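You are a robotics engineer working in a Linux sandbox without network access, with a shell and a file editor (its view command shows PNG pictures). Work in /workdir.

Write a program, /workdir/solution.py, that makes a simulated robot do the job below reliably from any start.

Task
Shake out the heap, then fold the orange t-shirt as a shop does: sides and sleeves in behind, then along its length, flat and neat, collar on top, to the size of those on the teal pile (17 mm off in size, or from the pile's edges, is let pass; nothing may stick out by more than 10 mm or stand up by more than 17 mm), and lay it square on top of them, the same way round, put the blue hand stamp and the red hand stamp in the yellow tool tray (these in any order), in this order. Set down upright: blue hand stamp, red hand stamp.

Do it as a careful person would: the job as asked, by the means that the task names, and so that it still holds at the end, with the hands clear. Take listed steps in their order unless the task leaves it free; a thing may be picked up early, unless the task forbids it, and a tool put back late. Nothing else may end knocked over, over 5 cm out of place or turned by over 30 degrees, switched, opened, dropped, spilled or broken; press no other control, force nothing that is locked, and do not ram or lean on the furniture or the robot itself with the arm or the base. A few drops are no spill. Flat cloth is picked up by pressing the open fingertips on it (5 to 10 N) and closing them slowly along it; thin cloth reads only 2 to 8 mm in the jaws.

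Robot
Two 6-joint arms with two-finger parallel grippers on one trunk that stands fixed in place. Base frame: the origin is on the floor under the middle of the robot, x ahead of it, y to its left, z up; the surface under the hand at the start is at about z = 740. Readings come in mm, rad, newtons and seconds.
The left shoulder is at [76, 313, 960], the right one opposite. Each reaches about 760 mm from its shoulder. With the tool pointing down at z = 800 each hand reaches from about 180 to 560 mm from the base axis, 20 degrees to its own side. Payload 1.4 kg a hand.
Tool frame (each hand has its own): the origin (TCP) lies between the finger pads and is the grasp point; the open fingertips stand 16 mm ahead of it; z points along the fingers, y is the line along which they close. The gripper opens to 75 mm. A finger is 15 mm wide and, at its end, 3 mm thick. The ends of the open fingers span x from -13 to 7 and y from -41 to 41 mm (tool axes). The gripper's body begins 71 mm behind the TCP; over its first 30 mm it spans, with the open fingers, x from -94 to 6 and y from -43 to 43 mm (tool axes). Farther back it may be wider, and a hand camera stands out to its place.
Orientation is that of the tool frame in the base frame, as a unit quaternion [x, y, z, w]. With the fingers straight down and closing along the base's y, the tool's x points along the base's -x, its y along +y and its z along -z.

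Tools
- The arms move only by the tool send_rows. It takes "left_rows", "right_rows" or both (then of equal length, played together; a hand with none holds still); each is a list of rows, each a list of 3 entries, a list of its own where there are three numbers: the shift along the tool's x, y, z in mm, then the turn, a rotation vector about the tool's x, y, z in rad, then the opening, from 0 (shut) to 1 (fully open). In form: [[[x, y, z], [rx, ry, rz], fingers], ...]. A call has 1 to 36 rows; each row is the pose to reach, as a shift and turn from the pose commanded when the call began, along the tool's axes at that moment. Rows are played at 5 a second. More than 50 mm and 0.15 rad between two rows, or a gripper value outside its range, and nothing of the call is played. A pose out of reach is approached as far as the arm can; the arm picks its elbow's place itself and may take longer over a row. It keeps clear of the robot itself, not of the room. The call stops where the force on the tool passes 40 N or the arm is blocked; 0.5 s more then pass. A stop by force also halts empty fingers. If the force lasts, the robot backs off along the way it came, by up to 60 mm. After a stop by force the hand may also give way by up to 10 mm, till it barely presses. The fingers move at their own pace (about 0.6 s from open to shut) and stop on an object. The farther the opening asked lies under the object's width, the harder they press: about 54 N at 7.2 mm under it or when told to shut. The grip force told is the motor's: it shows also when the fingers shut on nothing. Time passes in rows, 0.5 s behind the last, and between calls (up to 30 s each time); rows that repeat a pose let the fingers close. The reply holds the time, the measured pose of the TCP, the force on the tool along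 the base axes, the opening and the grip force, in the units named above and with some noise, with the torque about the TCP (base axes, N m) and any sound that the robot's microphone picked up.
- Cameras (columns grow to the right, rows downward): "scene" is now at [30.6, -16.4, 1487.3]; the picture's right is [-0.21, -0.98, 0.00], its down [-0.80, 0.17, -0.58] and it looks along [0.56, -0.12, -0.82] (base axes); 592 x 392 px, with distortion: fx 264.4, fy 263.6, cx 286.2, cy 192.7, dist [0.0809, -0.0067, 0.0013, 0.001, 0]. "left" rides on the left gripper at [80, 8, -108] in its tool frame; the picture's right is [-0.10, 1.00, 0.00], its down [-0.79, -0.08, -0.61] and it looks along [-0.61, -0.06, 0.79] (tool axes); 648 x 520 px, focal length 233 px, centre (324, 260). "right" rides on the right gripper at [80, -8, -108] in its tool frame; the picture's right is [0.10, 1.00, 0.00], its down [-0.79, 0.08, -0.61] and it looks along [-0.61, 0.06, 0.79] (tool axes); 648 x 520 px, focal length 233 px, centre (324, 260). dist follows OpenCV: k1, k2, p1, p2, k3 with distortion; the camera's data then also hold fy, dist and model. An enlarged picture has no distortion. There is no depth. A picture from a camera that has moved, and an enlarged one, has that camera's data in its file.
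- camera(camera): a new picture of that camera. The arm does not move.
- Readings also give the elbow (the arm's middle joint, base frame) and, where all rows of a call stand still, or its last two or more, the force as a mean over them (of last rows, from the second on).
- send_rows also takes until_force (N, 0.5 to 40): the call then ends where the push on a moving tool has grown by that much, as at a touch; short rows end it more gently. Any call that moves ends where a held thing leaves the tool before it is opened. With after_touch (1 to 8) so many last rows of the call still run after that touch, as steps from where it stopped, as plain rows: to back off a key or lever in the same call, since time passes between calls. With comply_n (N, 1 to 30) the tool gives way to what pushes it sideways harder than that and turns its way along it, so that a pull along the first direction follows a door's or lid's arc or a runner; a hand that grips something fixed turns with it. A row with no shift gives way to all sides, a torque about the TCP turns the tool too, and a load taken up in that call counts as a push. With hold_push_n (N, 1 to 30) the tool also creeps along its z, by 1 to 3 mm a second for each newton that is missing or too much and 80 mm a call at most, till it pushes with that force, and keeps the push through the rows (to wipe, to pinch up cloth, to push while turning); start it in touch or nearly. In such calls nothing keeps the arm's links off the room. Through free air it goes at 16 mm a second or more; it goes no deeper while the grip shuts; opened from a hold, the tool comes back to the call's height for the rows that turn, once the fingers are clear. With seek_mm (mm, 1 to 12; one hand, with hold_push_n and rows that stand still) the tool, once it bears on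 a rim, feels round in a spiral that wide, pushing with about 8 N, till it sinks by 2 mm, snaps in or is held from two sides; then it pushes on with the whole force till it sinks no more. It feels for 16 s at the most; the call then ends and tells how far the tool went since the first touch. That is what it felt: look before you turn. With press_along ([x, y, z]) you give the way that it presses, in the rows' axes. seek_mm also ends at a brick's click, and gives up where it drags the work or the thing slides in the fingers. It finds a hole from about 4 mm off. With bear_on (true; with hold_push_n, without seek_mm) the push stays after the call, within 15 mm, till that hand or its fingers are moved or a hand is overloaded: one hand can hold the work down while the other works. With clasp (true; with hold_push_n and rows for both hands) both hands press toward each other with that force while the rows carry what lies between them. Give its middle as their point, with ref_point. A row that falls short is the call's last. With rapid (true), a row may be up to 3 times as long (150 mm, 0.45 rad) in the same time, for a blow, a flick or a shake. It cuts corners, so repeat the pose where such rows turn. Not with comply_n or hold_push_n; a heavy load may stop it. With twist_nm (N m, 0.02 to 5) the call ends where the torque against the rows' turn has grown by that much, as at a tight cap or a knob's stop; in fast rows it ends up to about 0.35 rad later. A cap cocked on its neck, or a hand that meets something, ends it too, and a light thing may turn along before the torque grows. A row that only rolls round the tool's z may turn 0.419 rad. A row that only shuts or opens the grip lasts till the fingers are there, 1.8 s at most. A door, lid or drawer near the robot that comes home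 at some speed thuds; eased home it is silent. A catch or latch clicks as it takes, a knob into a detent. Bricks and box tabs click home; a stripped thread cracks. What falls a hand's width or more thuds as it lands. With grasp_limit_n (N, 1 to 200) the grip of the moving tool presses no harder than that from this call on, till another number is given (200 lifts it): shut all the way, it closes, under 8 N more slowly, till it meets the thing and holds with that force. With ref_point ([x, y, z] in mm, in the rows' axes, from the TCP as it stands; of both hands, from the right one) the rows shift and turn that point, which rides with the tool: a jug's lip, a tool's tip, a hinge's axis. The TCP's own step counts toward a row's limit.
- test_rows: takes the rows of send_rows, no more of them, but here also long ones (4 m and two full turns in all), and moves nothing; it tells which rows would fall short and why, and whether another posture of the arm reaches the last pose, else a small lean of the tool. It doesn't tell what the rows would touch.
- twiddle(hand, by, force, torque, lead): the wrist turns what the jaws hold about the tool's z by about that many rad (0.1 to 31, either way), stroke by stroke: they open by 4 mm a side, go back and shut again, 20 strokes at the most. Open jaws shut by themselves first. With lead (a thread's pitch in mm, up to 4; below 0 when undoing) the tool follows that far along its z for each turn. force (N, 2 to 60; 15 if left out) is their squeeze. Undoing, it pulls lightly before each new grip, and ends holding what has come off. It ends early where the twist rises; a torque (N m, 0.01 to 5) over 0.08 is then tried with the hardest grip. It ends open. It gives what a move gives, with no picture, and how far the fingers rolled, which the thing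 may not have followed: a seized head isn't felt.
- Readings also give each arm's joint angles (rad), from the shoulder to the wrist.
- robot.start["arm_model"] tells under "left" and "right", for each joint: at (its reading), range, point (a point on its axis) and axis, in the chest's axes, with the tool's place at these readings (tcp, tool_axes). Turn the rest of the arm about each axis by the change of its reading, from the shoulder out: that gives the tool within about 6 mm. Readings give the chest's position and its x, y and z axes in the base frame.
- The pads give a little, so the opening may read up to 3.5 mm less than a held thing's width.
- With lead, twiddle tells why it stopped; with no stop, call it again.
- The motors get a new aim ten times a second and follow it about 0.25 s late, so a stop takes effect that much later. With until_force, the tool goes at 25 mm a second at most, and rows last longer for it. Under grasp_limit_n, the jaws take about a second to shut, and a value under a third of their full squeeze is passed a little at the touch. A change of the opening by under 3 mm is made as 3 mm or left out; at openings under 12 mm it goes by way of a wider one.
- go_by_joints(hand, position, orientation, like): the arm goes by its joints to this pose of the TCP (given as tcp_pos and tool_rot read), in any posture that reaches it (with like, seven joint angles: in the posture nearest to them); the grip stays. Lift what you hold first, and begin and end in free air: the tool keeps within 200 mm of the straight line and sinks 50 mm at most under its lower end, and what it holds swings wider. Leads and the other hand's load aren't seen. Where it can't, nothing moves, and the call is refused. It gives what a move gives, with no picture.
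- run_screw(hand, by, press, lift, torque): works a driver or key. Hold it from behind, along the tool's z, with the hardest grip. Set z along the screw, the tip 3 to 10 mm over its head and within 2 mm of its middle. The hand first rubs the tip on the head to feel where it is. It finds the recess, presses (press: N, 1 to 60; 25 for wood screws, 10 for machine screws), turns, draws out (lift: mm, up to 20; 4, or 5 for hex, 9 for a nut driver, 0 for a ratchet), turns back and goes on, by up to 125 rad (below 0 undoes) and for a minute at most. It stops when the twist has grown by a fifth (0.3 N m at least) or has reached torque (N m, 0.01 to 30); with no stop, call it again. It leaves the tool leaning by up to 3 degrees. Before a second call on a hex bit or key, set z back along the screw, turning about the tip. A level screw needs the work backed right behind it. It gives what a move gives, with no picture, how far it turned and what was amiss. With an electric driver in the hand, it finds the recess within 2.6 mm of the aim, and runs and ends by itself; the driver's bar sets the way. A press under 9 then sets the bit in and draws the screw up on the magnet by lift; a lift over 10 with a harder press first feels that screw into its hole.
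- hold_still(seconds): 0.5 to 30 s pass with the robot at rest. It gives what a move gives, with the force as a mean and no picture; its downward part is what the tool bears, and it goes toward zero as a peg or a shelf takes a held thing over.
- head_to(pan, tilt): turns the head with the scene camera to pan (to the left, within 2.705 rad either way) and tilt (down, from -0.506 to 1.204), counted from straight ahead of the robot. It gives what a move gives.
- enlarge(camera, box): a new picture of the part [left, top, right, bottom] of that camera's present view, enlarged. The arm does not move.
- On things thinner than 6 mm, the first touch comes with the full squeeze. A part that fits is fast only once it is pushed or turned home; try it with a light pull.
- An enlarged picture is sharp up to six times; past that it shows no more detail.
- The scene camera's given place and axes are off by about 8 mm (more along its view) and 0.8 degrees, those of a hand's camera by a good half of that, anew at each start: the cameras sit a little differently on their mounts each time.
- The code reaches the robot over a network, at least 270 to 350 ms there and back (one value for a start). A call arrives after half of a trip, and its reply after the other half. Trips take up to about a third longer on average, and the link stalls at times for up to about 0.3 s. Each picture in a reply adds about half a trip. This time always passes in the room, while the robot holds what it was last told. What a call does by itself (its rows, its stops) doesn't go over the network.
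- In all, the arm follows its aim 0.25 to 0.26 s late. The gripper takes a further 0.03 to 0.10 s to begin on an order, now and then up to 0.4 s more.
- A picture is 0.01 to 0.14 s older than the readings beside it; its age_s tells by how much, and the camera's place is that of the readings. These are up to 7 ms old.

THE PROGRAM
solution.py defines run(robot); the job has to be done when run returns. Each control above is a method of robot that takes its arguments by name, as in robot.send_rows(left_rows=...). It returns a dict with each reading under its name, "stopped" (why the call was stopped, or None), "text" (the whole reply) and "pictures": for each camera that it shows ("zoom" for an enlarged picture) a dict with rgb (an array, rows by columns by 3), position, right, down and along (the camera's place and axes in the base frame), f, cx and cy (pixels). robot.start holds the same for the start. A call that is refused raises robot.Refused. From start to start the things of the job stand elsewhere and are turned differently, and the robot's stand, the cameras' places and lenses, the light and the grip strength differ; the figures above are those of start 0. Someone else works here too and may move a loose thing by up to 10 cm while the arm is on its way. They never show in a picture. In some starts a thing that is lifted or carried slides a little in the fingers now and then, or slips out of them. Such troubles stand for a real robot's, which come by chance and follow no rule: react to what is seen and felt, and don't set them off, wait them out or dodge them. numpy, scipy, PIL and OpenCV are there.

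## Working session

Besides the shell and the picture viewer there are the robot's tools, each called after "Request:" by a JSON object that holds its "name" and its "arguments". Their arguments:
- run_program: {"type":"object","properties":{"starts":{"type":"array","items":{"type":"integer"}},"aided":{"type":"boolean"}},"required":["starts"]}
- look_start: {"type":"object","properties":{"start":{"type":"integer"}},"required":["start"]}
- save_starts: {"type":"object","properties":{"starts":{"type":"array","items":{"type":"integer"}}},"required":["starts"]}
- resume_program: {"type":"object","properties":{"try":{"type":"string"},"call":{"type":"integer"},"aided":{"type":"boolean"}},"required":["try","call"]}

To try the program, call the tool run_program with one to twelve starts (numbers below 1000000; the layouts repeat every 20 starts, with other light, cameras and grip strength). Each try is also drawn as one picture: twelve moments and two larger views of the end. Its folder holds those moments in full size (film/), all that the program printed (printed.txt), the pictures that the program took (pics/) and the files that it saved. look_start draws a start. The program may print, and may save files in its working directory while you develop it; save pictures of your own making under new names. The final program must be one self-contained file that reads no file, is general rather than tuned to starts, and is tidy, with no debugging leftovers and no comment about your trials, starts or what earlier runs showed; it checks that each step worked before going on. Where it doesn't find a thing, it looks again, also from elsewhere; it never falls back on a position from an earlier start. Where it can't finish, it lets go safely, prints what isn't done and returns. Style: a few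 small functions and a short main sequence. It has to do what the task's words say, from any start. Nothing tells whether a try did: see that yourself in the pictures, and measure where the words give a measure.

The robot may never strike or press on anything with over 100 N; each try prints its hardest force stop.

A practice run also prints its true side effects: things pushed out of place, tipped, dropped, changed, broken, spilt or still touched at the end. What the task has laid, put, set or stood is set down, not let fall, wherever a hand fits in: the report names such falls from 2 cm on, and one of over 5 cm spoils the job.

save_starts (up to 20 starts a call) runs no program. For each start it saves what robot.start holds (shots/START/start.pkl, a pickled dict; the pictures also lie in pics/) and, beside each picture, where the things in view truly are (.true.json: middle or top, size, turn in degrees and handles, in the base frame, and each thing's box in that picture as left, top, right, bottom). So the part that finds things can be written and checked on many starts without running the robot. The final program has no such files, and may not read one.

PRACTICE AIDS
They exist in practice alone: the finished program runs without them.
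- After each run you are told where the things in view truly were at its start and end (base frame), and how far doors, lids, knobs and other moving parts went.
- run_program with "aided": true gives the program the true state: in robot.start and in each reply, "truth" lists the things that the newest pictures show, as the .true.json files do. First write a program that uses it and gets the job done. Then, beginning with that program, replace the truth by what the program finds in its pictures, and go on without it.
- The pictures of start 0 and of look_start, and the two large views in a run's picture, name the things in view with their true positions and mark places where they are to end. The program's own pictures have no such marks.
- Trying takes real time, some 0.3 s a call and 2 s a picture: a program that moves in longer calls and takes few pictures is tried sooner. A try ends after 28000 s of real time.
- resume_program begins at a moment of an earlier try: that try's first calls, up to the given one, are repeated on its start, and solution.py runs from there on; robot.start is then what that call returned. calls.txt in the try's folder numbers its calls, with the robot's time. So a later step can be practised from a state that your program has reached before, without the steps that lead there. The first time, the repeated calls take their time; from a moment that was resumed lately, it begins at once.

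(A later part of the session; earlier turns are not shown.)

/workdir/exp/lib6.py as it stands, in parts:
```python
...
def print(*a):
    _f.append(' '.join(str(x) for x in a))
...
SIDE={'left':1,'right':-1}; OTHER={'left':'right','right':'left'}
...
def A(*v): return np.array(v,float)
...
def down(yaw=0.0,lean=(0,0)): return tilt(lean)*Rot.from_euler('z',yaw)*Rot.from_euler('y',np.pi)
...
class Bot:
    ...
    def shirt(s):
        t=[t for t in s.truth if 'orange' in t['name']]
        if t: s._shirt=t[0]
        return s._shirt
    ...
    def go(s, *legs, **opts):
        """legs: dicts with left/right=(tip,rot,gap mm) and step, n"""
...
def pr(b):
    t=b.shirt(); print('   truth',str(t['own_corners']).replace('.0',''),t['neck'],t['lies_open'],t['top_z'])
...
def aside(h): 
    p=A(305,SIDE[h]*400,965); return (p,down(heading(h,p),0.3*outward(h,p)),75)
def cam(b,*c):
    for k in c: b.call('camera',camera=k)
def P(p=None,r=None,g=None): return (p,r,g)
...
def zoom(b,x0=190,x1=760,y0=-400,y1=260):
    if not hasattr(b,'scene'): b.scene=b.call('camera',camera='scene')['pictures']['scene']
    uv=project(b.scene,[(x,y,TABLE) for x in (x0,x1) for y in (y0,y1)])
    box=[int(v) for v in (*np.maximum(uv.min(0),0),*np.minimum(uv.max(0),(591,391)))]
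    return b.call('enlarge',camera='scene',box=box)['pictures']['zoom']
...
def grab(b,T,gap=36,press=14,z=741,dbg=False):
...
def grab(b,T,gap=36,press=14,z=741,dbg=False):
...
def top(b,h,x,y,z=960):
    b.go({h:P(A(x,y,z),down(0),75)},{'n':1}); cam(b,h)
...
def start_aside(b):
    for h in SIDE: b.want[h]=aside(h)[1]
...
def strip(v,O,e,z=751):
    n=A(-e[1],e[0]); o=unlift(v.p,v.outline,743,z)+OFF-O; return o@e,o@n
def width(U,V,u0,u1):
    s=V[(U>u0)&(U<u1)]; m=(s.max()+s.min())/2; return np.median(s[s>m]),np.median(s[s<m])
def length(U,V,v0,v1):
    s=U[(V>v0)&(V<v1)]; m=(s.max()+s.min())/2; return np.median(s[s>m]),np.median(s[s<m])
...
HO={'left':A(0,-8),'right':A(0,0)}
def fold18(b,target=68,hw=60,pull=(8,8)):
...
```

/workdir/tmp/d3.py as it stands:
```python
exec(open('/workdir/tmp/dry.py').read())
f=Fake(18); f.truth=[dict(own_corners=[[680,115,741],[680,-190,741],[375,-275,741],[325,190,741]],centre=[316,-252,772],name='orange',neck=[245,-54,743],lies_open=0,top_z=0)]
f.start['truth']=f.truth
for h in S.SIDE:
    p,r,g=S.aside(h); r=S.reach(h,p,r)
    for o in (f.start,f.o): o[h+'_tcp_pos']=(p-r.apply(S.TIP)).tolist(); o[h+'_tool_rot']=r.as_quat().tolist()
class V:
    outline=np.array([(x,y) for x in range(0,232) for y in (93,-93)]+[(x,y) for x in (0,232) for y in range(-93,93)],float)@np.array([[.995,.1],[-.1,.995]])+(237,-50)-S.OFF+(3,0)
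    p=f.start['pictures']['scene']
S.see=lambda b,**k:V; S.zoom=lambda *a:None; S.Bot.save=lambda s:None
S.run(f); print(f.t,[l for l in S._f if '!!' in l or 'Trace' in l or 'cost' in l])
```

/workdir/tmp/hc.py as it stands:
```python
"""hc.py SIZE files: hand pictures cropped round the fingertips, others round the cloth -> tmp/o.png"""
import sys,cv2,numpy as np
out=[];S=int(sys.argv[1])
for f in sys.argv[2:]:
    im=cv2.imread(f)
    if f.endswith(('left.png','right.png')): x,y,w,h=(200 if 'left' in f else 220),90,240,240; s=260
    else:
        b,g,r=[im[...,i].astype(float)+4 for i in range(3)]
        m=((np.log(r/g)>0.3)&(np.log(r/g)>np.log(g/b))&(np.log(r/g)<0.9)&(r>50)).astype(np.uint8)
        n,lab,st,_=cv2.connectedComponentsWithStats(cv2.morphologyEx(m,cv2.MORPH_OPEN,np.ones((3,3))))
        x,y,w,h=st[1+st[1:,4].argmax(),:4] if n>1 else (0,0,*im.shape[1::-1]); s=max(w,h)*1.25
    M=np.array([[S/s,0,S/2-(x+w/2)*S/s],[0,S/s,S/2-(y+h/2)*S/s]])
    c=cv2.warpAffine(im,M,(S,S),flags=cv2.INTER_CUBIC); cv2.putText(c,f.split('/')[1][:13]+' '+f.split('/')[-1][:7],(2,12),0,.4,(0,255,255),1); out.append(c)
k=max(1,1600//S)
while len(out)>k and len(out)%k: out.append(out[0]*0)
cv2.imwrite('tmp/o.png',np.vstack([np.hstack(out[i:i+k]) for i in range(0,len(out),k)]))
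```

```bash
cd /workdir; R=$(ls -d runs/*|tail -1); cut -c1-220 $R/log.txt | tail -42; python3 tmp/hc.py 320 $(ls $R/pics/*.png | sort | tail -n +2)
```

```text
[4] send_rows real 33.4s t=131.8 
    left cmd [626.  53. 707.] z [ 0.4 -0.4 -0.8] err [22.8 -8.9 45.1] F [-3.1  0.9  4. ] gap 3.2 55.6
    right cmd [642. -75. 720.] z [ 0.4  0.5 -0.8] err [ 8.8  9.3 28.8] F [-2.8 -0.9  3.2] gap 4.8 5.6
[5] send_rows real 37.3s t=137.3 
    left cmd [289.  31. 768.] z [-0.3 -0.4 -0.9] err [13.3 -4.5 12.8] F [-0.5 -1.1  0.2] gap 3.2 55.7
    right cmd [ 303. -113.  768.] z [-0.4  0.4 -0.9] err [ 3.7 13.2  7. ] F [-1.5  0.8  1.7] gap 3.6 56.2
[6] send_rows real 14.5s t=143.6 
    left cmd [305. 400. 965.] z [ 0.3  0.1 -1. ] err [8.8 0.9 7.5] F [-1.9 -1.3 -2.5] gap 74.8 0.0
    right cmd [ 305. -400.  965.] z [ 0.3 -0.1 -1. ] err [-2.3  4.9 -1.1] F [-1.7  1.7 -1.7] gap 75.0 0.0
   area 43456
   truth [[270, 18, 749], [289, -86, 749], [347, 0, 757], [366, -72, 747]] [262.0, -43.0, 742.0] 0.27 785.0
112.55149938006443 -83.57305253072973 242.98076480022638 24.807321760072448 10.132752760942406
[9] send_rows real 5.1s t=150.2 
    left cmd [273.  48. 776.] z [ 0.1 -0.5 -0.8] err [ 8.1  1.8 10.2] F [-0.1  0.   0.6] gap 53.8 0.0
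    right cmd [ 289. -121.  776.] z [-0.   0.5 -0.8] err [2.1 3.6 5.1] F [-0.3  0.4  1.6] gap 54.0 0.0
[10] send_rows real 5.5s t=151.9 
    left cmd [266.  46. 743.] z [ 0.1 -0.5 -0.8] err [10.2  3.3 14.3] F [-2.5  5.1 14.9] gap 53.6 0.1
    right cmd [ 287. -124.  744.] z [-0.   0.5 -0.8] err [-0.5  3.6  9.3] F [-2.7 -3.8 14.6] gap 54.0 0.1
[13] send_rows real 7.4s t=154.3 ['stopped in row 4 (left hand): the force on the tool passed its limit at 40 N (the readings are from after the stop); the commanded pose is now the measured one']
    left cmd [277.  50. 755.] z [ 0.1 -0.5 -0.9] err [0. 0. 0.] F [0.3 0.7 1.9] gap 42.8 0.1
    right cmd [ 286. -120.  751.] z [-0.1  0.5 -0.8] err [0. 0. 0.] F [0.3 0.3 0. ] gap 32.2 0.0
[16] send_rows real 13.0s t=157.6 
    left cmd [277.  50. 755.] z [ 0.1 -0.5 -0.9] err [-0.1  0.  -0.1] F [-0.2  0.2  0.8] gap 1.8 55.7
    right cmd [ 286. -120.  751.] z [-0.1  0.5 -0.8] err [4.8 4.3 2.2] F [0.8 0.5 0.9] gap 4.4 56.4
[19] send_rows real 21.4s t=162.3 
    left cmd [ 415.   45. 1040.] z [ 0.1 -0.4 -0.9] err [-0.2 -3.5  1.4] F [-3.3  0.3 -2.4] gap 1.8 56.1
    right cmd [ 424. -117. 1040.] z [ 0.1  0.4 -0.9] err [-1.1 -0.8  4. ] F [-2.8 -0.1 -2.3] gap 4.0 55.3
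   truth [[413, 2, 1026], [418, -85, 1025], [404, -46, 919], [404, -119, 943]] [390.0, -45.0, 985.0] 0.16 1066.0
[21] send_rows real 24.8s t=167.6 
    left cmd [221. 391. 975.] z [ 0.2 -0.4 -0.9] err [ 0.9 -4.1  0.8] F [ 0.1 -0.9 -0.6] gap 1.8 55.9
    right cmd [229. 229. 975.] z [ 0.1  0.5 -0.9] err [-4.4 -0.4  9.7] F [-0.4 -1.5  0. ] gap 4.0 55.6
   truth [[221, 344, 964], [225, 265, 960], [231, 313, 855], [204, 245, 870]] [210.0, 295.0, 912.0] 0.13 998.0
[25] send_rows real 20.3s t=172.6 
    left cmd [384. 391. 815.] z [ 0.1 -0.5 -0.9] err [-5.4  0.   0.8] F [-1.6 -0.7 -0.5] gap 1.8 55.5
    right cmd [392. 229. 815.] z [ 0.2  0.5 -0.8] err [-3.9  2.7 12.7] F [-0.6  0.1  0.6] gap 4.0 56.1
[28] send_rows real 13.6s t=179.2 
    left cmd [ 300.  520. 1000.] z [ 0.  0. -1.] err [ 3.7 -0.4 -4.8] F [1.  1.  0.5] gap 33.8 0.1
    right cmd [ 305. -400.  965.] z [ 0.3 -0.1 -1. ] err [ 0.4 -2.1 -2. ] F [-0.6  1.1 -0.6] gap 75.0 0.1
   truth [[385, 350, 794], [393, 270, 803], [277, 311, 802], [281, 240, 826]] [322.0, 300.0, 811.0] 0.29 858.0
{'name': 'orange t-shirt', 'centre': [287.0, 271.0, 808.0], 'corners': [[265.0, 182.0, 782.0], [426.0, 217.0, 809.0], [405.0, 387.0, 802.0], [183.0, 326.0, 798.0]], 'top_z': 858.0, 'own_corners': [[385.0, 350.0, 794.0], 
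[30] send_rows real 1.3s t=181.7 
    left cmd [360. 314. 980.] z [ 0.  0. -1.] err [-1.8 -0.2 -0. ] F [-2.5 -0.1 -0.6] gap 74.8 0.0
```

View /workdir/tmp/o.png

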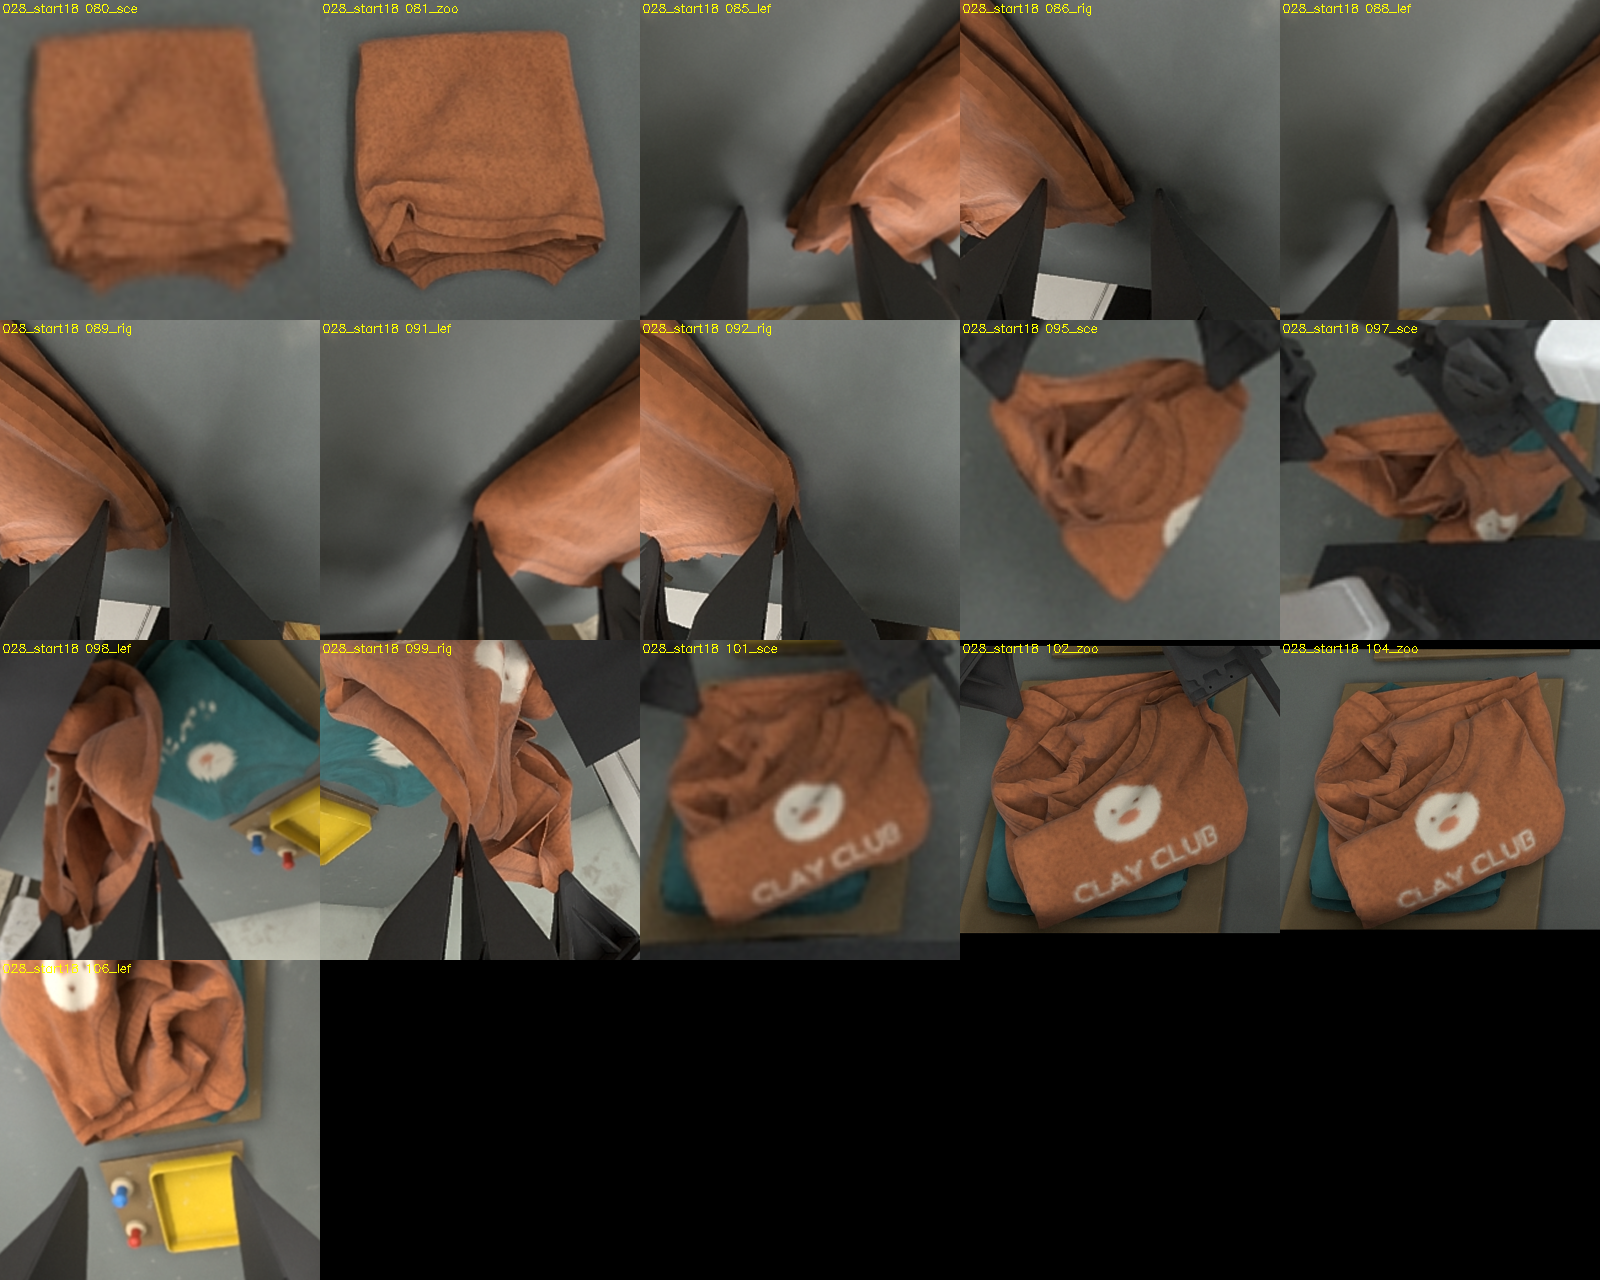

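```bash
cd /workdir; cat exp/lib6.py > solution.py; cat >> solution.py <<'EOF'
def main(b):
    O,e,n,tn,L,R,F,N=fold18(b,target=64,hw=56,pull=(8,8))
    U,V=strip(b.view,O,e,762); L,R=width(U,V,160,210); F=length(U,V,-50,70)[0]; print(L,R,F)
    T={h:(O+(F-14)*e+w*n+HO[h],SIDE[h]*0.55*n+e) for h,w in (('left',L-20),('right',R+20))}
    def rot(h,y): return down(tn-SIDE[h]*y,(0.1,-0.4*SIDE[h]))
    Q=grab(b,T,gap=46,lift=0,z=742,dbg=True,R={h:rot(h,1.15) for h in SIDE}); W=L-R-40+10
    def at(x,y,z,turn=0.05,yaw=1.15,**k): return {**{h:P(A(x-SIDE[h]*W/2*np.sin(turn),y+SIDE[h]*W/2,z)+[*HO[h],0],rot(h,yaw)) for h in SIDE},**k}
    c=O+(F-14)*e+(L+R)/2*n
    b.go(at(c[0]-10,c[1],800,.08),at(c[0]-70,c[1],900,.08),at(c[0]-130,c[1],990,.08),at(c[0]-130,c[1],1050,.08),{'n':1}); zoom(b); cam(b,'left'); pr(b)
    b.go(at(420,314,1050,step=35),at(470,314,1040,step=25),at(470,314,985,step=25),{'n':1}); zoom(b,190,520,120,520); cam(b,'left','right'); pr(b)
    b.go(at(410,314,965,step=25),at(310,314,890,step=25),at(255,314,830,step=25),at(236,314,812,step=25),{'n':1}); cam(b,'left','right')
    b.go({h:P(g=34) for h in SIDE},{**{h:P(b.cmd[h][0]+[-14,0,14]) for h in SIDE},'n':3},{h:P(b.cmd[h][0]+[-10,SIDE[h]*16,140]) for h in SIDE},{'right':aside('right'),'left':P(A(300,520,1000),down(0.3))})
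    zoom(b,190,480,170,470); pr(b); print(b.shirt()); top(b,'left',360,314,980)
EOF
python3 tmp/d3.py | grep -v "^call [23] "| head -40
```

```text
18.5 ['   pinch cost 0.36', 'Traceback (most recent call last):\n  File "/workdir/solution.py", line 106, in run\n    try: main(b)\n         ~~~~^^^\n  File "/workdir/solution.py", line 394, in main\n    U,V=strip(b.view,O,e,762); L,R=width(U,V,160,210); F=length(U,V,-50,70)[0]; print(L,R,F)\n              ^^^^^^\nAttributeError: \'Bot\' object has no attribute \'view\'\n']
```

Request:
{"name": "resume_program", "arguments": {"try": "021_start18", "call": 49, "aided": true}}

```text
start 18: the program ran to its end; ended at 185 s after 31 calls; force stops 0; side effects: none; picture: runs/029_start18/film.png
truly, at the start (base frame, mm): orange t-shirt middle [334.0, -258.0, 772.0], its own corners (two of the hem, then the upper outer ends) [[330.0, -179.0, 741.0], [338.0, -251.0, 741.0], [236.0, -307.0, 741.0], [411.0, -203.0, 741.0]], the middle of its top edge [312.0, -342.0, 745.0], 21% lying open; blue hand stamp middle [531.0, 231.0, 771.0], turned -87.0 degrees; tray top [576.0, 347.0, 753.0], turned -87.0 degrees; red hand stamp middle [621.0, 235.0, 771.0], turned -87.0 degrees; folded teal t-shirt middle [324.0, 314.0, 780.0], turned -87.0 degrees; folded teal t-shirt middle [318.0, 319.0, 759.0], turned -89.0 degrees; shirt pile ware board middle [321.0, 317.0, 744.0], turned -88.0 degrees; yellow tool tray middle [576.0, 347.0, 764.0], turned -87.0 degrees; class ware board middle [577.0, 314.0, 744.0], turned -87.0 degrees
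truly, at the end (base frame, mm): orange t-shirt middle [309.0, 308.0, 802.0], its own corners (two of the hem, then the upper outer ends) [[398.0, 416.0, 800.0], [400.0, 214.0, 792.0], [346.0, 346.0, 799.0], [343.0, 282.0, 808.0]], the middle of its top edge [423.0, 326.0, 792.0], 30% lying open; blue hand stamp middle [531.0, 231.0, 771.0], turned -87.0 degrees; tray top [576.0, 347.0, 753.0], turned -87.0 degrees; red hand stamp middle [621.0, 235.0, 771.0], turned -87.0 degrees; folded teal t-shirt middle [324.0, 314.0, 780.0], turned -87.0 degrees; folded teal t-shirt middle [318.0, 319.0, 759.0], turned -90.0 degrees; shirt pile ware board middle [321.0, 317.0, 744.0], turned -88.0 degrees; yellow tool tray middle [576.0, 347.0, 764.0], turned -87.0 degrees; class ware board middle [577.0, 314.0, 744.0], turned -87.0 degrees
```

```bash
cd /workdir; R=$(ls -d runs/*|tail -1); cut -c1-220 $R/log.txt | tail -36; python3 tmp/hc.py 320 $(ls $R/pics/*.png | sort | tail -n +3 | grep -v scene)
```

```text
    left cmd [285.  26. 768.] z [-0.3 -0.4 -0.9] err [12.8 -2.9 11.5] F [-0.5  0.4  1. ] gap 3.2 56.1
    right cmd [ 298. -109.  768.] z [-0.4  0.4 -0.9] err [ 3.4 11.8  6.6] F [-0.3  1.2  0.7] gap 3.2 55.6
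[6] send_rows real 31.5s t=144.7 
    left cmd [305. 400. 965.] z [ 0.3  0.1 -1. ] err [8.3 0.9 7.5] F [-1.9 -0.7 -2. ] gap 74.8 0.0
    right cmd [ 305. -400.  965.] z [ 0.3 -0.1 -1. ] err [-2.   4.4 -1.5] F [-0.3  0.6 -1.3] gap 75.0 0.1
   area 42136
   truth [[255, 11, 746], [270, -103, 746], [347, -1, 757], [367, -73, 747]] [262.0, -45.0, 742.0] 0.27 785.0
110.94568346727094 -85.51818967971427 235.07595072027354 24.881397021401973 11.915399323643603
103.06651006847753 -86.56886932182583 230.87449883821375
[9] send_rows real 2.2s t=149.7 
    left cmd [438.  42. 769.] z [ 0.1 -0.4 -0.9] err [12.4 -0.3 14.8] F [ 1.8 -0.8  0.7] gap 45.8 0.1
    right cmd [451. -99. 767.] z [ 0.1  0.4 -0.9] err [ 2.7  6.2 10.1] F [-0.7 -0.3  0.2] gap 46.0 0.0
[12] send_rows real 6.1s t=152.4 
    left cmd [426.  44. 730.] z [ 0.1 -0.4 -0.9] err [17.3 -0.  21.9] F [-0.1  0.4  5.3] gap 45.8 0.1
    right cmd [ 447. -105.  729.] z [ 0.1  0.4 -0.9] err [ 4.4  9.6 20. ] F [-1.2 -0.5  8. ] gap 46.0 0.6
[15] send_rows real 47.4s t=159.4 
    left cmd [426.  44. 730.] z [ 0.1 -0.4 -0.9] err [16.1 -5.9 22.5] F [ 0.1 -0.2  4.4] gap 5.0 55.9
    right cmd [ 447. -105.  729.] z [ 0.1  0.4 -0.9] err [ 5.1 13.4 20.2] F [-1.1 -0.   6.4] gap 8.0 11.9
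[18] send_rows real 19.4s t=163.5 
    left cmd [ 308.   48. 1050.] z [ 0.1 -0.4 -0.9] err [ 3.7 -2.5 12. ] F [-0.5 -0.1 -1.7] gap 5.0 55.9
    right cmd [ 321. -104. 1050.] z [ 0.1  0.4 -0.9] err [-0.7  7.1  4.8] F [-1.5  0.5 -1.5] gap 7.6 8.6
   truth [[292, 58, 870], [306, -134, 878], [308, 8, 936], [326, -57, 952]] [333.0, -15.0, 854.0] 0.09 1076.0
[21] send_rows real 19.1s t=169.0 
    left cmd [466. 386. 985.] z [ 0.2 -0.4 -0.9] err [ 1.7 -3.6 16.7] F [-0.6 -0.9  0.7] gap 5.0 55.3
    right cmd [474. 234. 985.] z [ 0.4  0.8 -0.5] err [-10.6   6.4  17.9] F [-0.3  0.6  0. ] gap 7.6 8.9
   truth [[443, 388, 810], [457, 245, 811], [462, 339, 873], [483, 280, 891]] [488.0, 316.0, 797.0] 0.09 1017.0
[25] send_rows real 19.1s t=174.6 
    left cmd [232. 386. 812.] z [ 0.1 -0.4 -0.9] err [10.2 -1.9  7.1] F [ 2.1 -0.1  0.6] gap 5.0 55.5
    right cmd [240. 234. 812.] z [ 0.1  0.4 -0.9] err [-0.2  8.9  5.6] F [2.4 3.7 1.4] gap 7.6 9.0
[28] send_rows real 17.5s t=181.5 
    left cmd [ 300.  520. 1000.] z [ 0.  0. -1.] err [6.9 0.9 8.1] F [-3.6 -1.8 -1.9] gap 34.0 0.0
    right cmd [ 305. -400.  965.] z [ 0.3 -0.1 -1. ] err [-7.5  1.4 -1.5] F [-2.1  1.7 -1.2] gap 74.8 0.0
   truth [[398, 416, 800], [400, 214, 792], [346, 346, 799], [343, 282, 808]] [423.0, 326.0, 792.0] 0.3 832.0
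{'name': 'orange t-shirt', 'centre': [309.0, 308.0, 802.0], 'corners': [[224.0, 202.0, 798.0], [427.0, 227.0, 800.0], [399.0, 422.0, 808.0], [213.0, 393.0, 815.0]], 'top_z': 832.0, 'own_corners': [[398.0, 416.0, 800.0], 
[30] send_rows real 1.2s t=184.1 
    left cmd [360. 314. 980.] z [ 0.  0. -1.] err [ 3.6 -2.4  8.6] F [-1.6 -0.4 -1.1] gap 75.0 0.0
```

View /workdir/tmp/o.png

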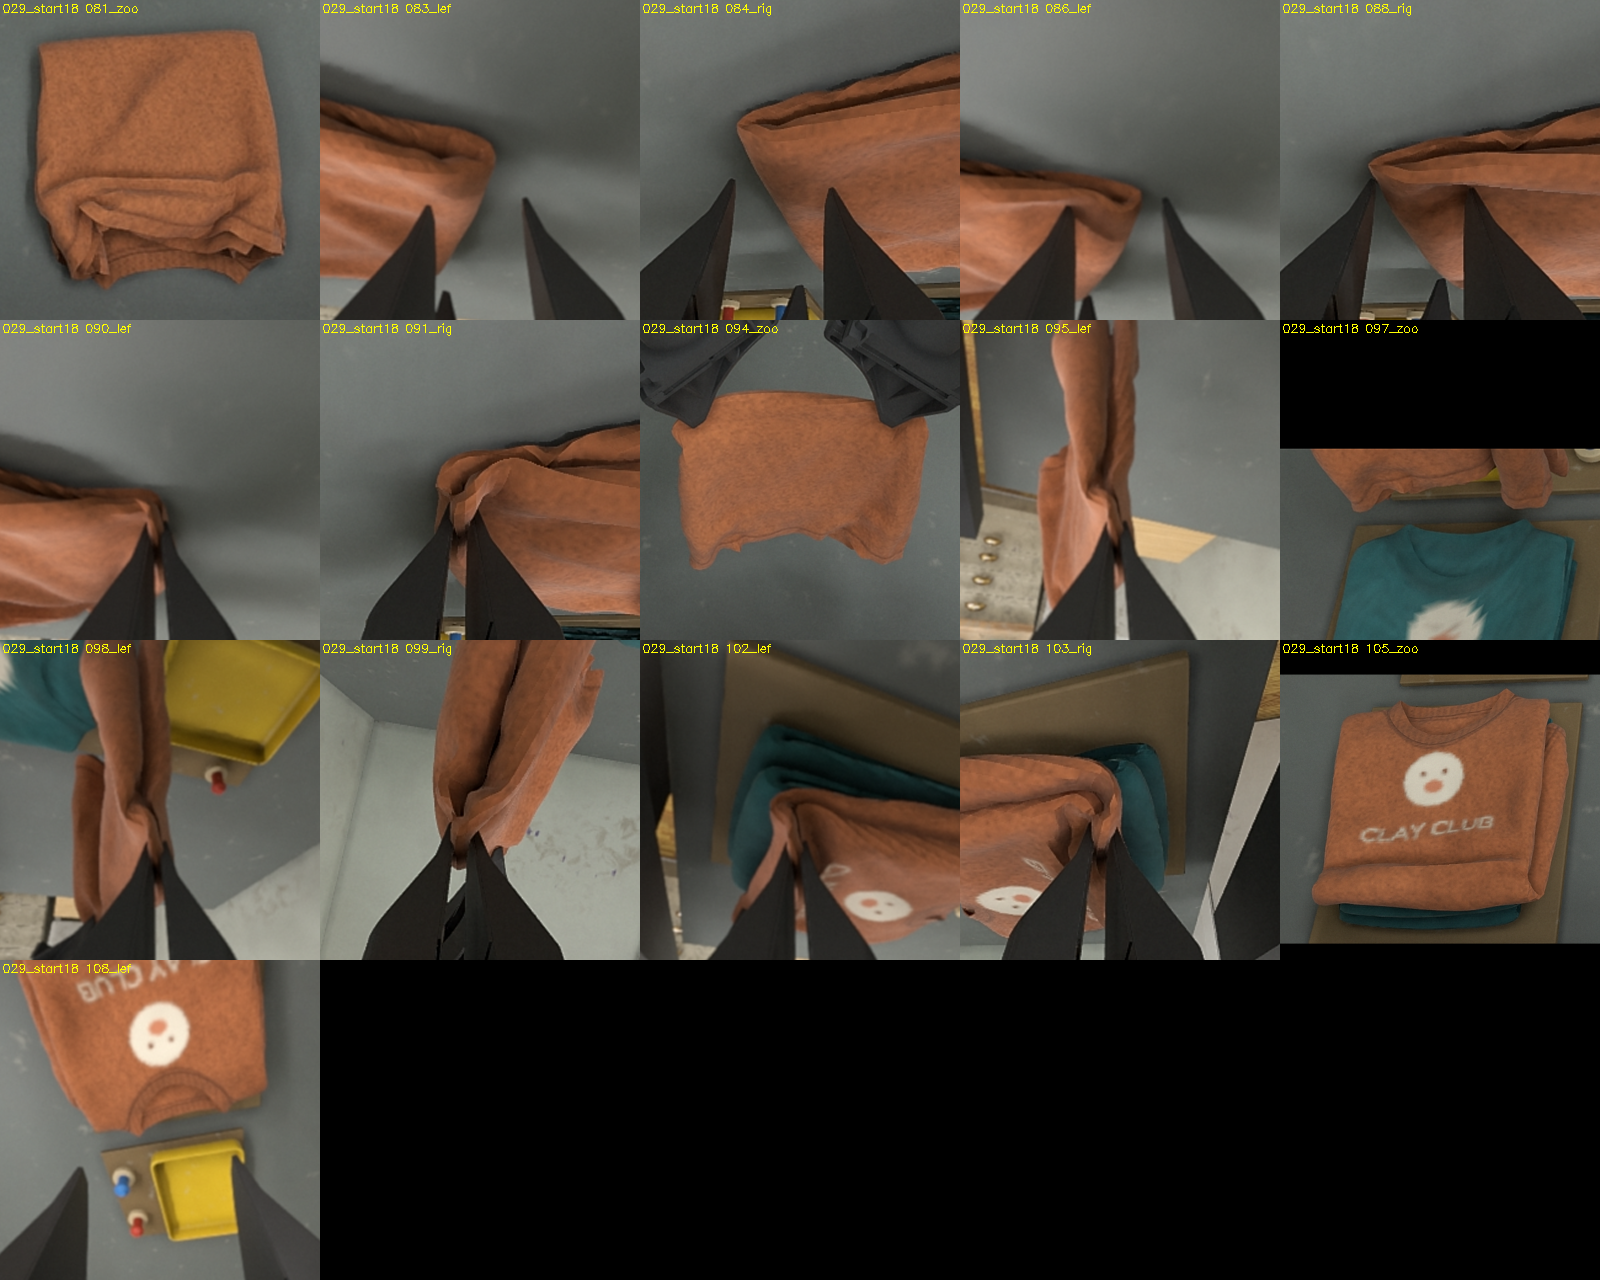

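```bash
cd /workdir; cat exp/lib6.py > solution.py; cat >> solution.py <<'EOF'
def main(b):
    O,e,n,tn,L,R,F,N=fold18(b,target=64,hw=63,pull=(8,10))
    u0=N+58
    T={h:(O+u0*e+w*n+HO[h],SIDE[h]*n-0.8*e) for h,w in (('left',L-24),('right',R+24))}
    def rot(h,k,l=0.4,s=0.22): y=tn*(1-k)-SIDE[h]*(2.35-1.7*k); return down(y,l*A(np.cos(y),np.sin(y))+s*SIDE[h]*A(-np.sin(y),np.cos(y)))
    grab(b,T,gap=72,lift=0,z=746,dbg=True,R={h:rot(h,0) for h in SIDE},force=4); W=L-R-48+6
    def at(x,y,z,k,turn=0.05,**kw): return {**{h:P(A(x-SIDE[h]*W/2*np.sin(turn),y+SIDE[h]*W/2,z)+[*HO[h],0],rot(h,k,0.4,0.22-0.5*k)) for h in SIDE},**kw}
    c=O+u0*e+(L+R)/2*n
    b.go(at(c[0]+10,c[1],790,0,tn),at(c[0]+40,c[1],830,.15,tn),{'n':1}); zoom(b); cam(b,'left','right')
    b.go(at(c[0]+70,c[1],890,.3,tn),at(c[0]+130,c[1],970,.6),at(c[0]+130,c[1],1020,.8),{'n':1}); zoom(b); pr(b)
    b.go(at(300,314,1020,.9,step=35),at(225,314,1000,.95,step=25),at(225,314,960,.95,step=25),{'n':1}); cam(b,'scene','left','right'); pr(b)
    b.go(at(250,314,945,1,step=25),at(310,314,895,1,step=25),at(368,314,835,1,step=25),at(382,314,815,1,step=25),{'n':1}); zoom(b,190,480,170,470)
    b.go({h:P(g=34) for h in SIDE},{**{h:P(b.cmd[h][0]+[18,SIDE[h]*18,8]) for h in SIDE},'n':3},{h:P(b.cmd[h][0]+[25,SIDE[h]*26,140]) for h in SIDE},{'right':aside('right'),'left':P(A(300,520,1000),down(0.3))})
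    zoom(b,190,480,170,470); pr(b); print(b.shirt()); top(b,'left',360,314,980)
EOF
python3 tmp/d3.py | grep -v "^call [23] "| head -40
```

```text
46.99999999999999 ['   pinch cost 0.36']
```

Request:
{"name": "resume_program", "arguments": {"try": "021_start18", "call": 49, "aided": true}}

```text
start 18: the program ran to its end; ended at 185 s after 34 calls; force stops 0; side effects: none; picture: runs/030_start18/film.png
truly, at the start (base frame, mm): orange t-shirt middle [334.0, -258.0, 772.0], its own corners (two of the hem, then the upper outer ends) [[330.0, -179.0, 741.0], [338.0, -251.0, 741.0], [236.0, -307.0, 741.0], [411.0, -203.0, 741.0]], the middle of its top edge [312.0, -342.0, 745.0], 21% lying open; blue hand stamp middle [531.0, 231.0, 771.0], turned -87.0 degrees; tray top [576.0, 347.0, 753.0], turned -87.0 degrees; red hand stamp middle [621.0, 235.0, 771.0], turned -87.0 degrees; folded teal t-shirt middle [324.0, 314.0, 780.0], turned -87.0 degrees; folded teal t-shirt middle [318.0, 319.0, 759.0], turned -89.0 degrees; shirt pile ware board middle [321.0, 317.0, 744.0], turned -88.0 degrees; yellow tool tray middle [576.0, 347.0, 764.0], turned -87.0 degrees; class ware board middle [577.0, 314.0, 744.0], turned -87.0 degrees
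truly, at the end (base frame, mm): orange t-shirt middle [310.0, 287.0, 804.0], its own corners (two of the hem, then the upper outer ends) [[425.0, 344.0, 813.0], [416.0, 270.0, 811.0], [295.0, 324.0, 795.0], [299.0, 260.0, 807.0]], the middle of its top edge [347.0, 264.0, 824.0], 30% lying open; blue hand stamp middle [531.0, 231.0, 771.0], turned -87.0 degrees; tray top [576.0, 347.0, 753.0], turned -87.0 degrees; red hand stamp middle [621.0, 235.0, 771.0], turned -87.0 degrees; folded teal t-shirt middle [324.0, 314.0, 780.0], turned -87.0 degrees; folded teal t-shirt middle [318.0, 319.0, 759.0], turned -89.0 degrees; shirt pile ware board middle [321.0, 317.0, 744.0], turned -88.0 degrees; yellow tool tray middle [576.0, 347.0, 764.0], turned -87.0 degrees; class ware board middle [577.0, 314.0, 744.0], turned -87.0 degrees
```

```bash
cd /workdir; R=$(ls -d runs/*|tail -1); cut -c1-220 $R/log.txt | tail -36; python3 tmp/hc.py 320 $(ls $R/pics/*.png | sort | tail -n +3 | grep -v scene)
```

```text
   area 43156
   truth [[267, 20, 748], [291, -82, 752], [354, -4, 759], [370, -76, 747]] [266.0, -47.0, 742.0] 0.29 784.0
113.61248327951056 -87.28649617879114 241.92695093259238 28.372614885474814 15.657523098953655
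[9] send_rows real 4.0s t=146.7 
    left cmd [294.  36. 778.] z [-0.1 -0.4 -0.9] err [11.1  1.1 11.9] F [-0.1  0.8  1.3] gap 74.6 0.0
    right cmd [ 308. -108.  778.] z [-0.2  0.4 -0.9] err [-0.2  4.2  6.6] F [ 0.4 -0.3  0.9] gap 72.0 0.1
[12] send_rows real 4.2s t=149.4 
    left cmd [284.  36. 747.] z [-0.1 -0.4 -0.9] err [11.1  0.3 11.2] F [0.3 0.2 0.7] gap 74.6 0.0
    right cmd [ 307. -113.  748.] z [-0.2  0.4 -0.9] err [-2.2  5.2  7.4] F [-0.4  0.3  1.3] gap 72.0 0.0
[13] send_rows real 6.6s t=150.8 
    left cmd [284.  36. 741.] z [-0.1 -0.4 -0.9] err [11.2  0.4 13.4] F [0.3 1.6 5.8] gap 74.4 0.0
    right cmd [ 307. -113.  745.] z [-0.2  0.4 -0.9] err [-2.2  5.2  6.8] F [-0.3  0.1  3.2] gap 72.0 0.1
[16] send_rows real 40.3s t=158.0 
    left cmd [284.  36. 741.] z [-0.1 -0.4 -0.9] err [14.  -4.2 13.2] F [-0.3  0.1  1.7] gap 3.6 55.6
    right cmd [ 307. -113.  745.] z [-0.2  0.4 -0.9] err [2.5 9.9 7.3] F [-0.5  0.3  2.2] gap 8.2 24.7
[19] send_rows real 17.6s t=161.0 
    left cmd [334.  39. 830.] z [-0.  -0.4 -0.9] err [ 2.9 -3.7  8.1] F [-0.5 -0.1 -1.5] gap 3.6 55.8
    right cmd [ 348. -112.  830.] z [-0.1  0.4 -0.9] err [-7.7  8.9 -1.8] F [ 0.1  1.  -1.6] gap 8.0 23.2
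[23] send_rows real 20.0s t=165.4 
    left cmd [ 427.   39. 1020.] z [ 0.1 -0.4 -0.9] err [ 2.5 -6.8 14.4] F [-1.3 -0.3 -1. ] gap 3.4 56.0
    right cmd [ 435. -112. 1020.] z [ 0.1  0.4 -0.9] err [-4.9 10.2  2.6] F [-2.1  0.  -2. ] gap 7.6 21.2
   truth [[429, 0, 1044], [429, -72, 1019], [434, -39, 913], [419, -102, 945]] [400.0, -86.0, 991.0] 0.15 1067.0
[25] send_rows real 28.5s t=170.6 
    left cmd [221. 385. 960.] z [ 0.1 -0.4 -0.9] err [ 3.6 -6.   6.6] F [-2.  -1.7 -0.5] gap 3.4 55.9
    right cmd [229. 235. 960.] z [ 0.1  0.5 -0.9] err [-6.   9.4 19.8] F [-0.7  1.6 -0.1] gap 7.6 21.5
   truth [[230, 348, 982], [226, 273, 972], [232, 318, 870], [200, 256, 892]] [194.0, 261.0, 941.0] 0.13 1015.0
[29] send_rows real 23.1s t=175.6 
    left cmd [378. 385. 815.] z [ 0.1 -0.4 -0.9] err [ 2.4 -2.  13.6] F [-1.  -0.8  0.1] gap 3.4 55.9
    right cmd [386. 235. 815.] z [ 0.2  0.5 -0.8] err [-10.1  14.3  21. ] F [2.5 4.2 0.5] gap 7.6 21.2
[31] send_rows real 21.1s t=181.8 
    left cmd [ 300.  520. 1000.] z [ 0.  0. -1.] err [7.8 1.  1.5] F [ 1.5 -0.4 -0.3] gap 34.4 0.0
    right cmd [ 305. -400.  965.] z [ 0.3 -0.1 -1. ] err [-3.7  0.7 -2.8] F [-1.9  0.5 -1.6] gap 75.0 0.1
   truth [[425, 344, 813], [416, 270, 811], [295, 324, 795], [299, 260, 807]] [347.0, 264.0, 824.0] 0.3 848.0
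{'name': 'orange t-shirt', 'centre': [310.0, 287.0, 804.0], 'corners': [[263.0, 187.0, 798.0], [441.0, 225.0, 776.0], [443.0, 386.0, 805.0], [204.0, 365.0, 801.0]], 'top_z': 848.0, 'own_corners': [[425.0, 344.0, 813.0], 
[33] send_rows real 1.2s t=184.4 
    left cmd [360. 314. 980.] z [ 0.  0. -1.] err [-0.5  1.5  8.9] F [-0.2  0.1 -0.7] gap 74.4 0.0
```

View /workdir/tmp/o.png

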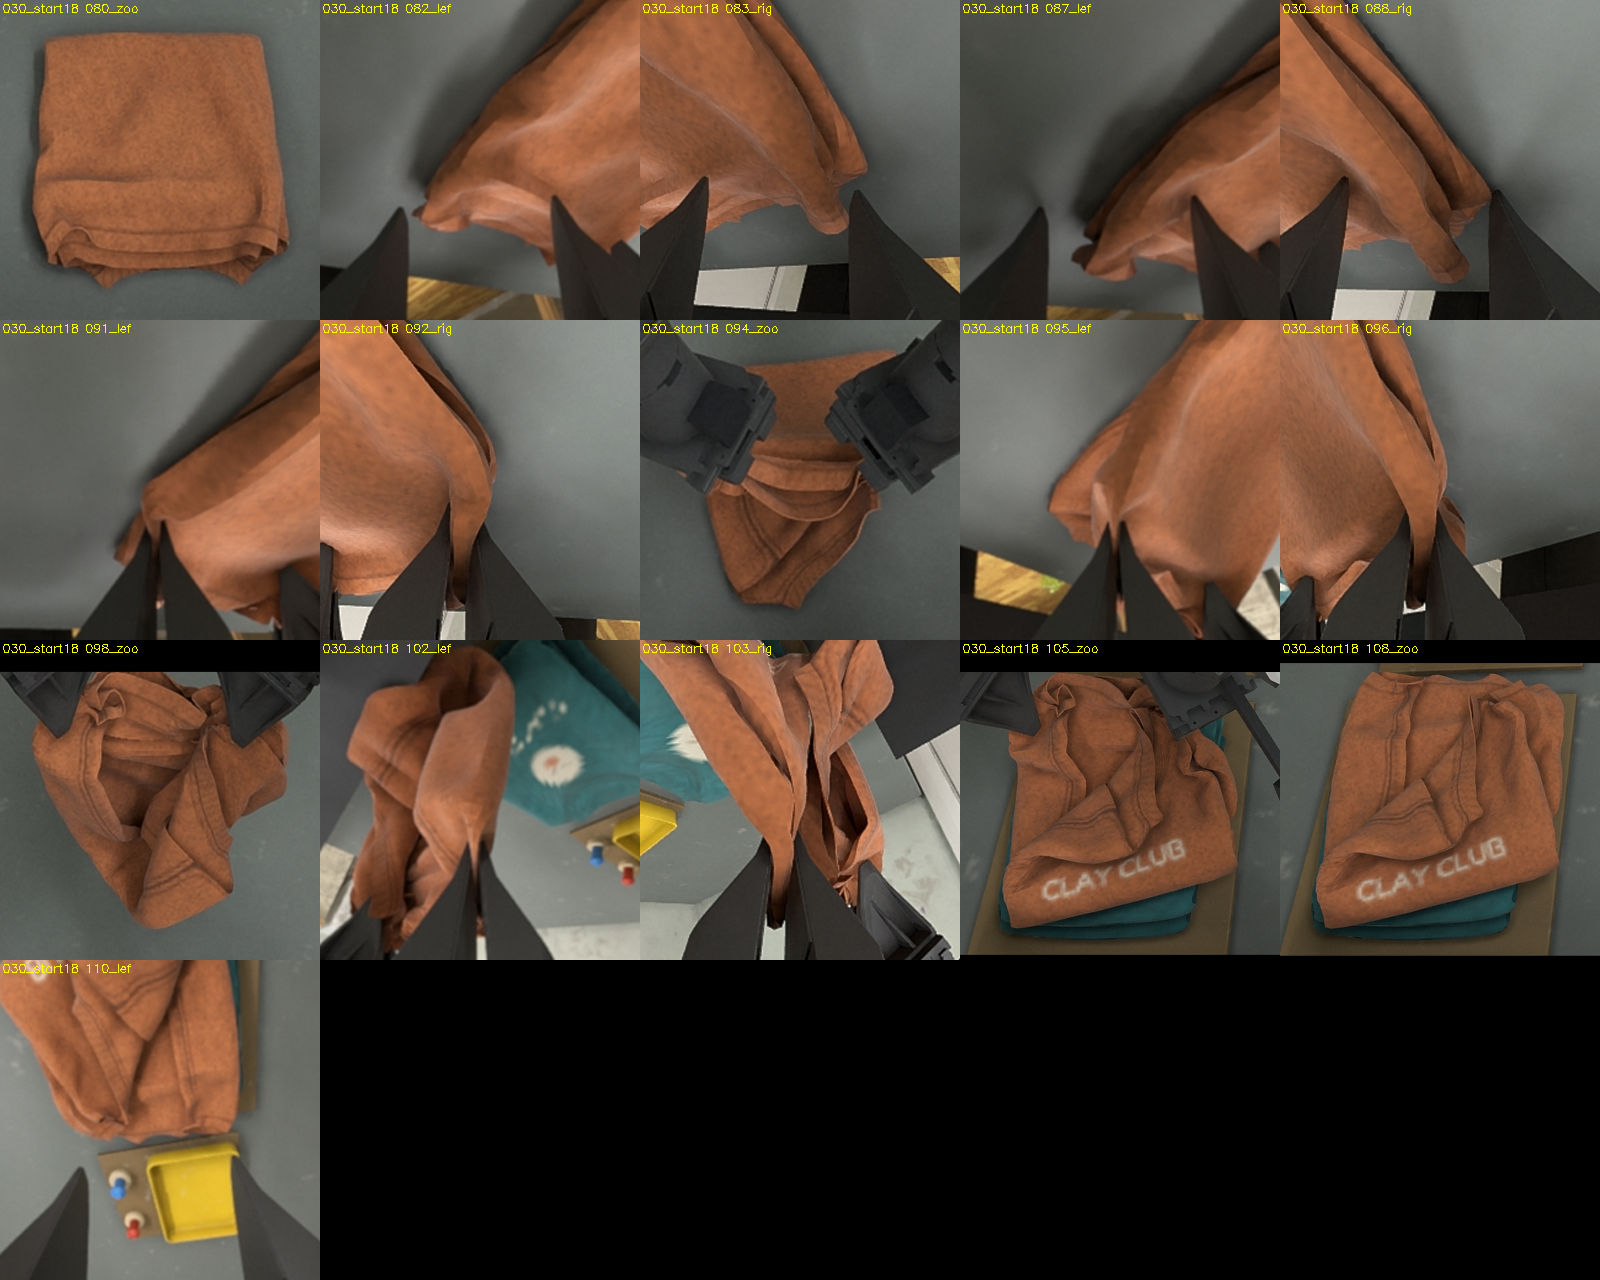

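```bash
cd /workdir; grep -n "" runs/030_start18/calls.txt | sed -n 55,62p | cut -c1-100; cat exp/lib6.py > solution.py; cat >> solution.py <<'EOF'
def main(b):
    start_aside(b); tn=0.09; O=A(229,-52); e=A(np.cos(tn),np.sin(tn)); n=A(-e[1],e[0]); L,R,F,N=113.6,-87.3,242,15.7
    u0=N+54
    T={h:(O+u0*e+w*n+HO[h],SIDE[h]*n-0.8*e) for h,w in (('left',L-33),('right',R+24))}
    def rot(h,k,l=0.4,s=0.22): y=tn*(1-k)-SIDE[h]*(2.35-1.7*k); return down(y,l*A(np.cos(y),np.sin(y))+s*SIDE[h]*A(-np.sin(y),np.cos(y)))
    grab(b,T,gap=70,lift=0,z=744,dbg=True,R={h:rot(h,0) for h in SIDE},force=5); W=L-R-57+14
    def at(x,y,z,k,turn=0.05,**kw): return {**{h:P(A(x-SIDE[h]*W/2*np.sin(turn),y+SIDE[h]*W/2,z)+[*HO[h],0],rot(h,k,0.4,0.22-0.5*k)) for h in SIDE},**kw}
    c=O+u0*e+(L+R-9)/2*n
    b.go(at(c[0]+10,c[1],790,0,tn),at(c[0]+40,c[1],830,.15,tn),{'n':1}); zoom(b)
    b.go(at(c[0]+70,c[1],890,.3,tn),at(c[0]+130,c[1],970,.6),at(c[0]+130,c[1],1020,.8),{'n':1}); zoom(b); pr(b)
    b.go(at(300,314,1020,.9,step=35),at(220,314,1000,.95,step=25),at(220,314,955,.95,step=25),{'n':1}); cam(b,'left','right'); pr(b)
    b.go(at(250,314,940,1,step=25),at(310,314,890,1,step=25),at(368,314,832,1,step=25),at(382,314,812,1,step=25),{'n':1}); zoom(b,190,480,170,470)
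    b.go({h:P(g=34) for h in SIDE},{**{h:P(b.cmd[h][0]+[18,SIDE[h]*18,8]) for h in SIDE},'n':3},{h:P(b.cmd[h][0]+[25,SIDE[h]*26,140]) for h in SIDE},{'right':aside('right'),'left':P(A(300,520,1000),down(0.3))})
    zoom(b,190,480,170,470); pr(b); print(b.shirt()); top(b,'left',360,314,980)
EOF
python3 tmp/d3.py | head
```

```text
55:55 140.1 s send_rows
56:56 140.5 s camera
57:57 141.0 s enlarge
58:58 146.7 s send_rows
59:59 147.1 s camera
60:60 147.6 s camera
61:61 149.4 s send_rows
62:62 150.8 s send_rows
29.100000000000005 []
```

Request:
{"name": "resume_program", "arguments": {"try": "030_start18", "call": 57, "aided": true}}

```text
start 18: the program ran to its end; ended at 180 s after 24 calls; force stops 0; side effects: none; picture: runs/031_start18/film.png
truly, at the start (base frame, mm): orange t-shirt middle [334.0, -258.0, 772.0], its own corners (two of the hem, then the upper outer ends) [[330.0, -179.0, 741.0], [338.0, -251.0, 741.0], [236.0, -307.0, 741.0], [411.0, -203.0, 741.0]], the middle of its top edge [312.0, -342.0, 745.0], 21% lying open; blue hand stamp middle [531.0, 231.0, 771.0], turned -87.0 degrees; tray top [576.0, 347.0, 753.0], turned -87.0 degrees; red hand stamp middle [621.0, 235.0, 771.0], turned -87.0 degrees; folded teal t-shirt middle [324.0, 314.0, 780.0], turned -87.0 degrees; folded teal t-shirt middle [318.0, 319.0, 759.0], turned -89.0 degrees; shirt pile ware board middle [321.0, 317.0, 744.0], turned -88.0 degrees; yellow tool tray middle [576.0, 347.0, 764.0], turned -87.0 degrees; class ware board middle [577.0, 314.0, 744.0], turned -87.0 degrees
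truly, at the end (base frame, mm): orange t-shirt middle [324.0, 300.0, 805.0], its own corners (two of the hem, then the upper outer ends) [[412.0, 349.0, 815.0], [411.0, 274.0, 816.0], [308.0, 329.0, 795.0], [300.0, 273.0, 806.0]], the middle of its top edge [392.0, 312.0, 813.0], 27% lying open; blue hand stamp middle [531.0, 231.0, 771.0], turned -87.0 degrees; tray top [576.0, 347.0, 753.0], turned -87.0 degrees; red hand stamp middle [621.0, 235.0, 771.0], turned -87.0 degrees; folded teal t-shirt middle [324.0, 314.0, 780.0], turned -87.0 degrees; folded teal t-shirt middle [318.0, 319.0, 759.0], turned -89.0 degrees; shirt pile ware board middle [321.0, 317.0, 744.0], turned -88.0 degrees; yellow tool tray middle [576.0, 347.0, 764.0], turned -87.0 degrees; class ware board middle [577.0, 314.0, 744.0], turned -87.0 degrees
```

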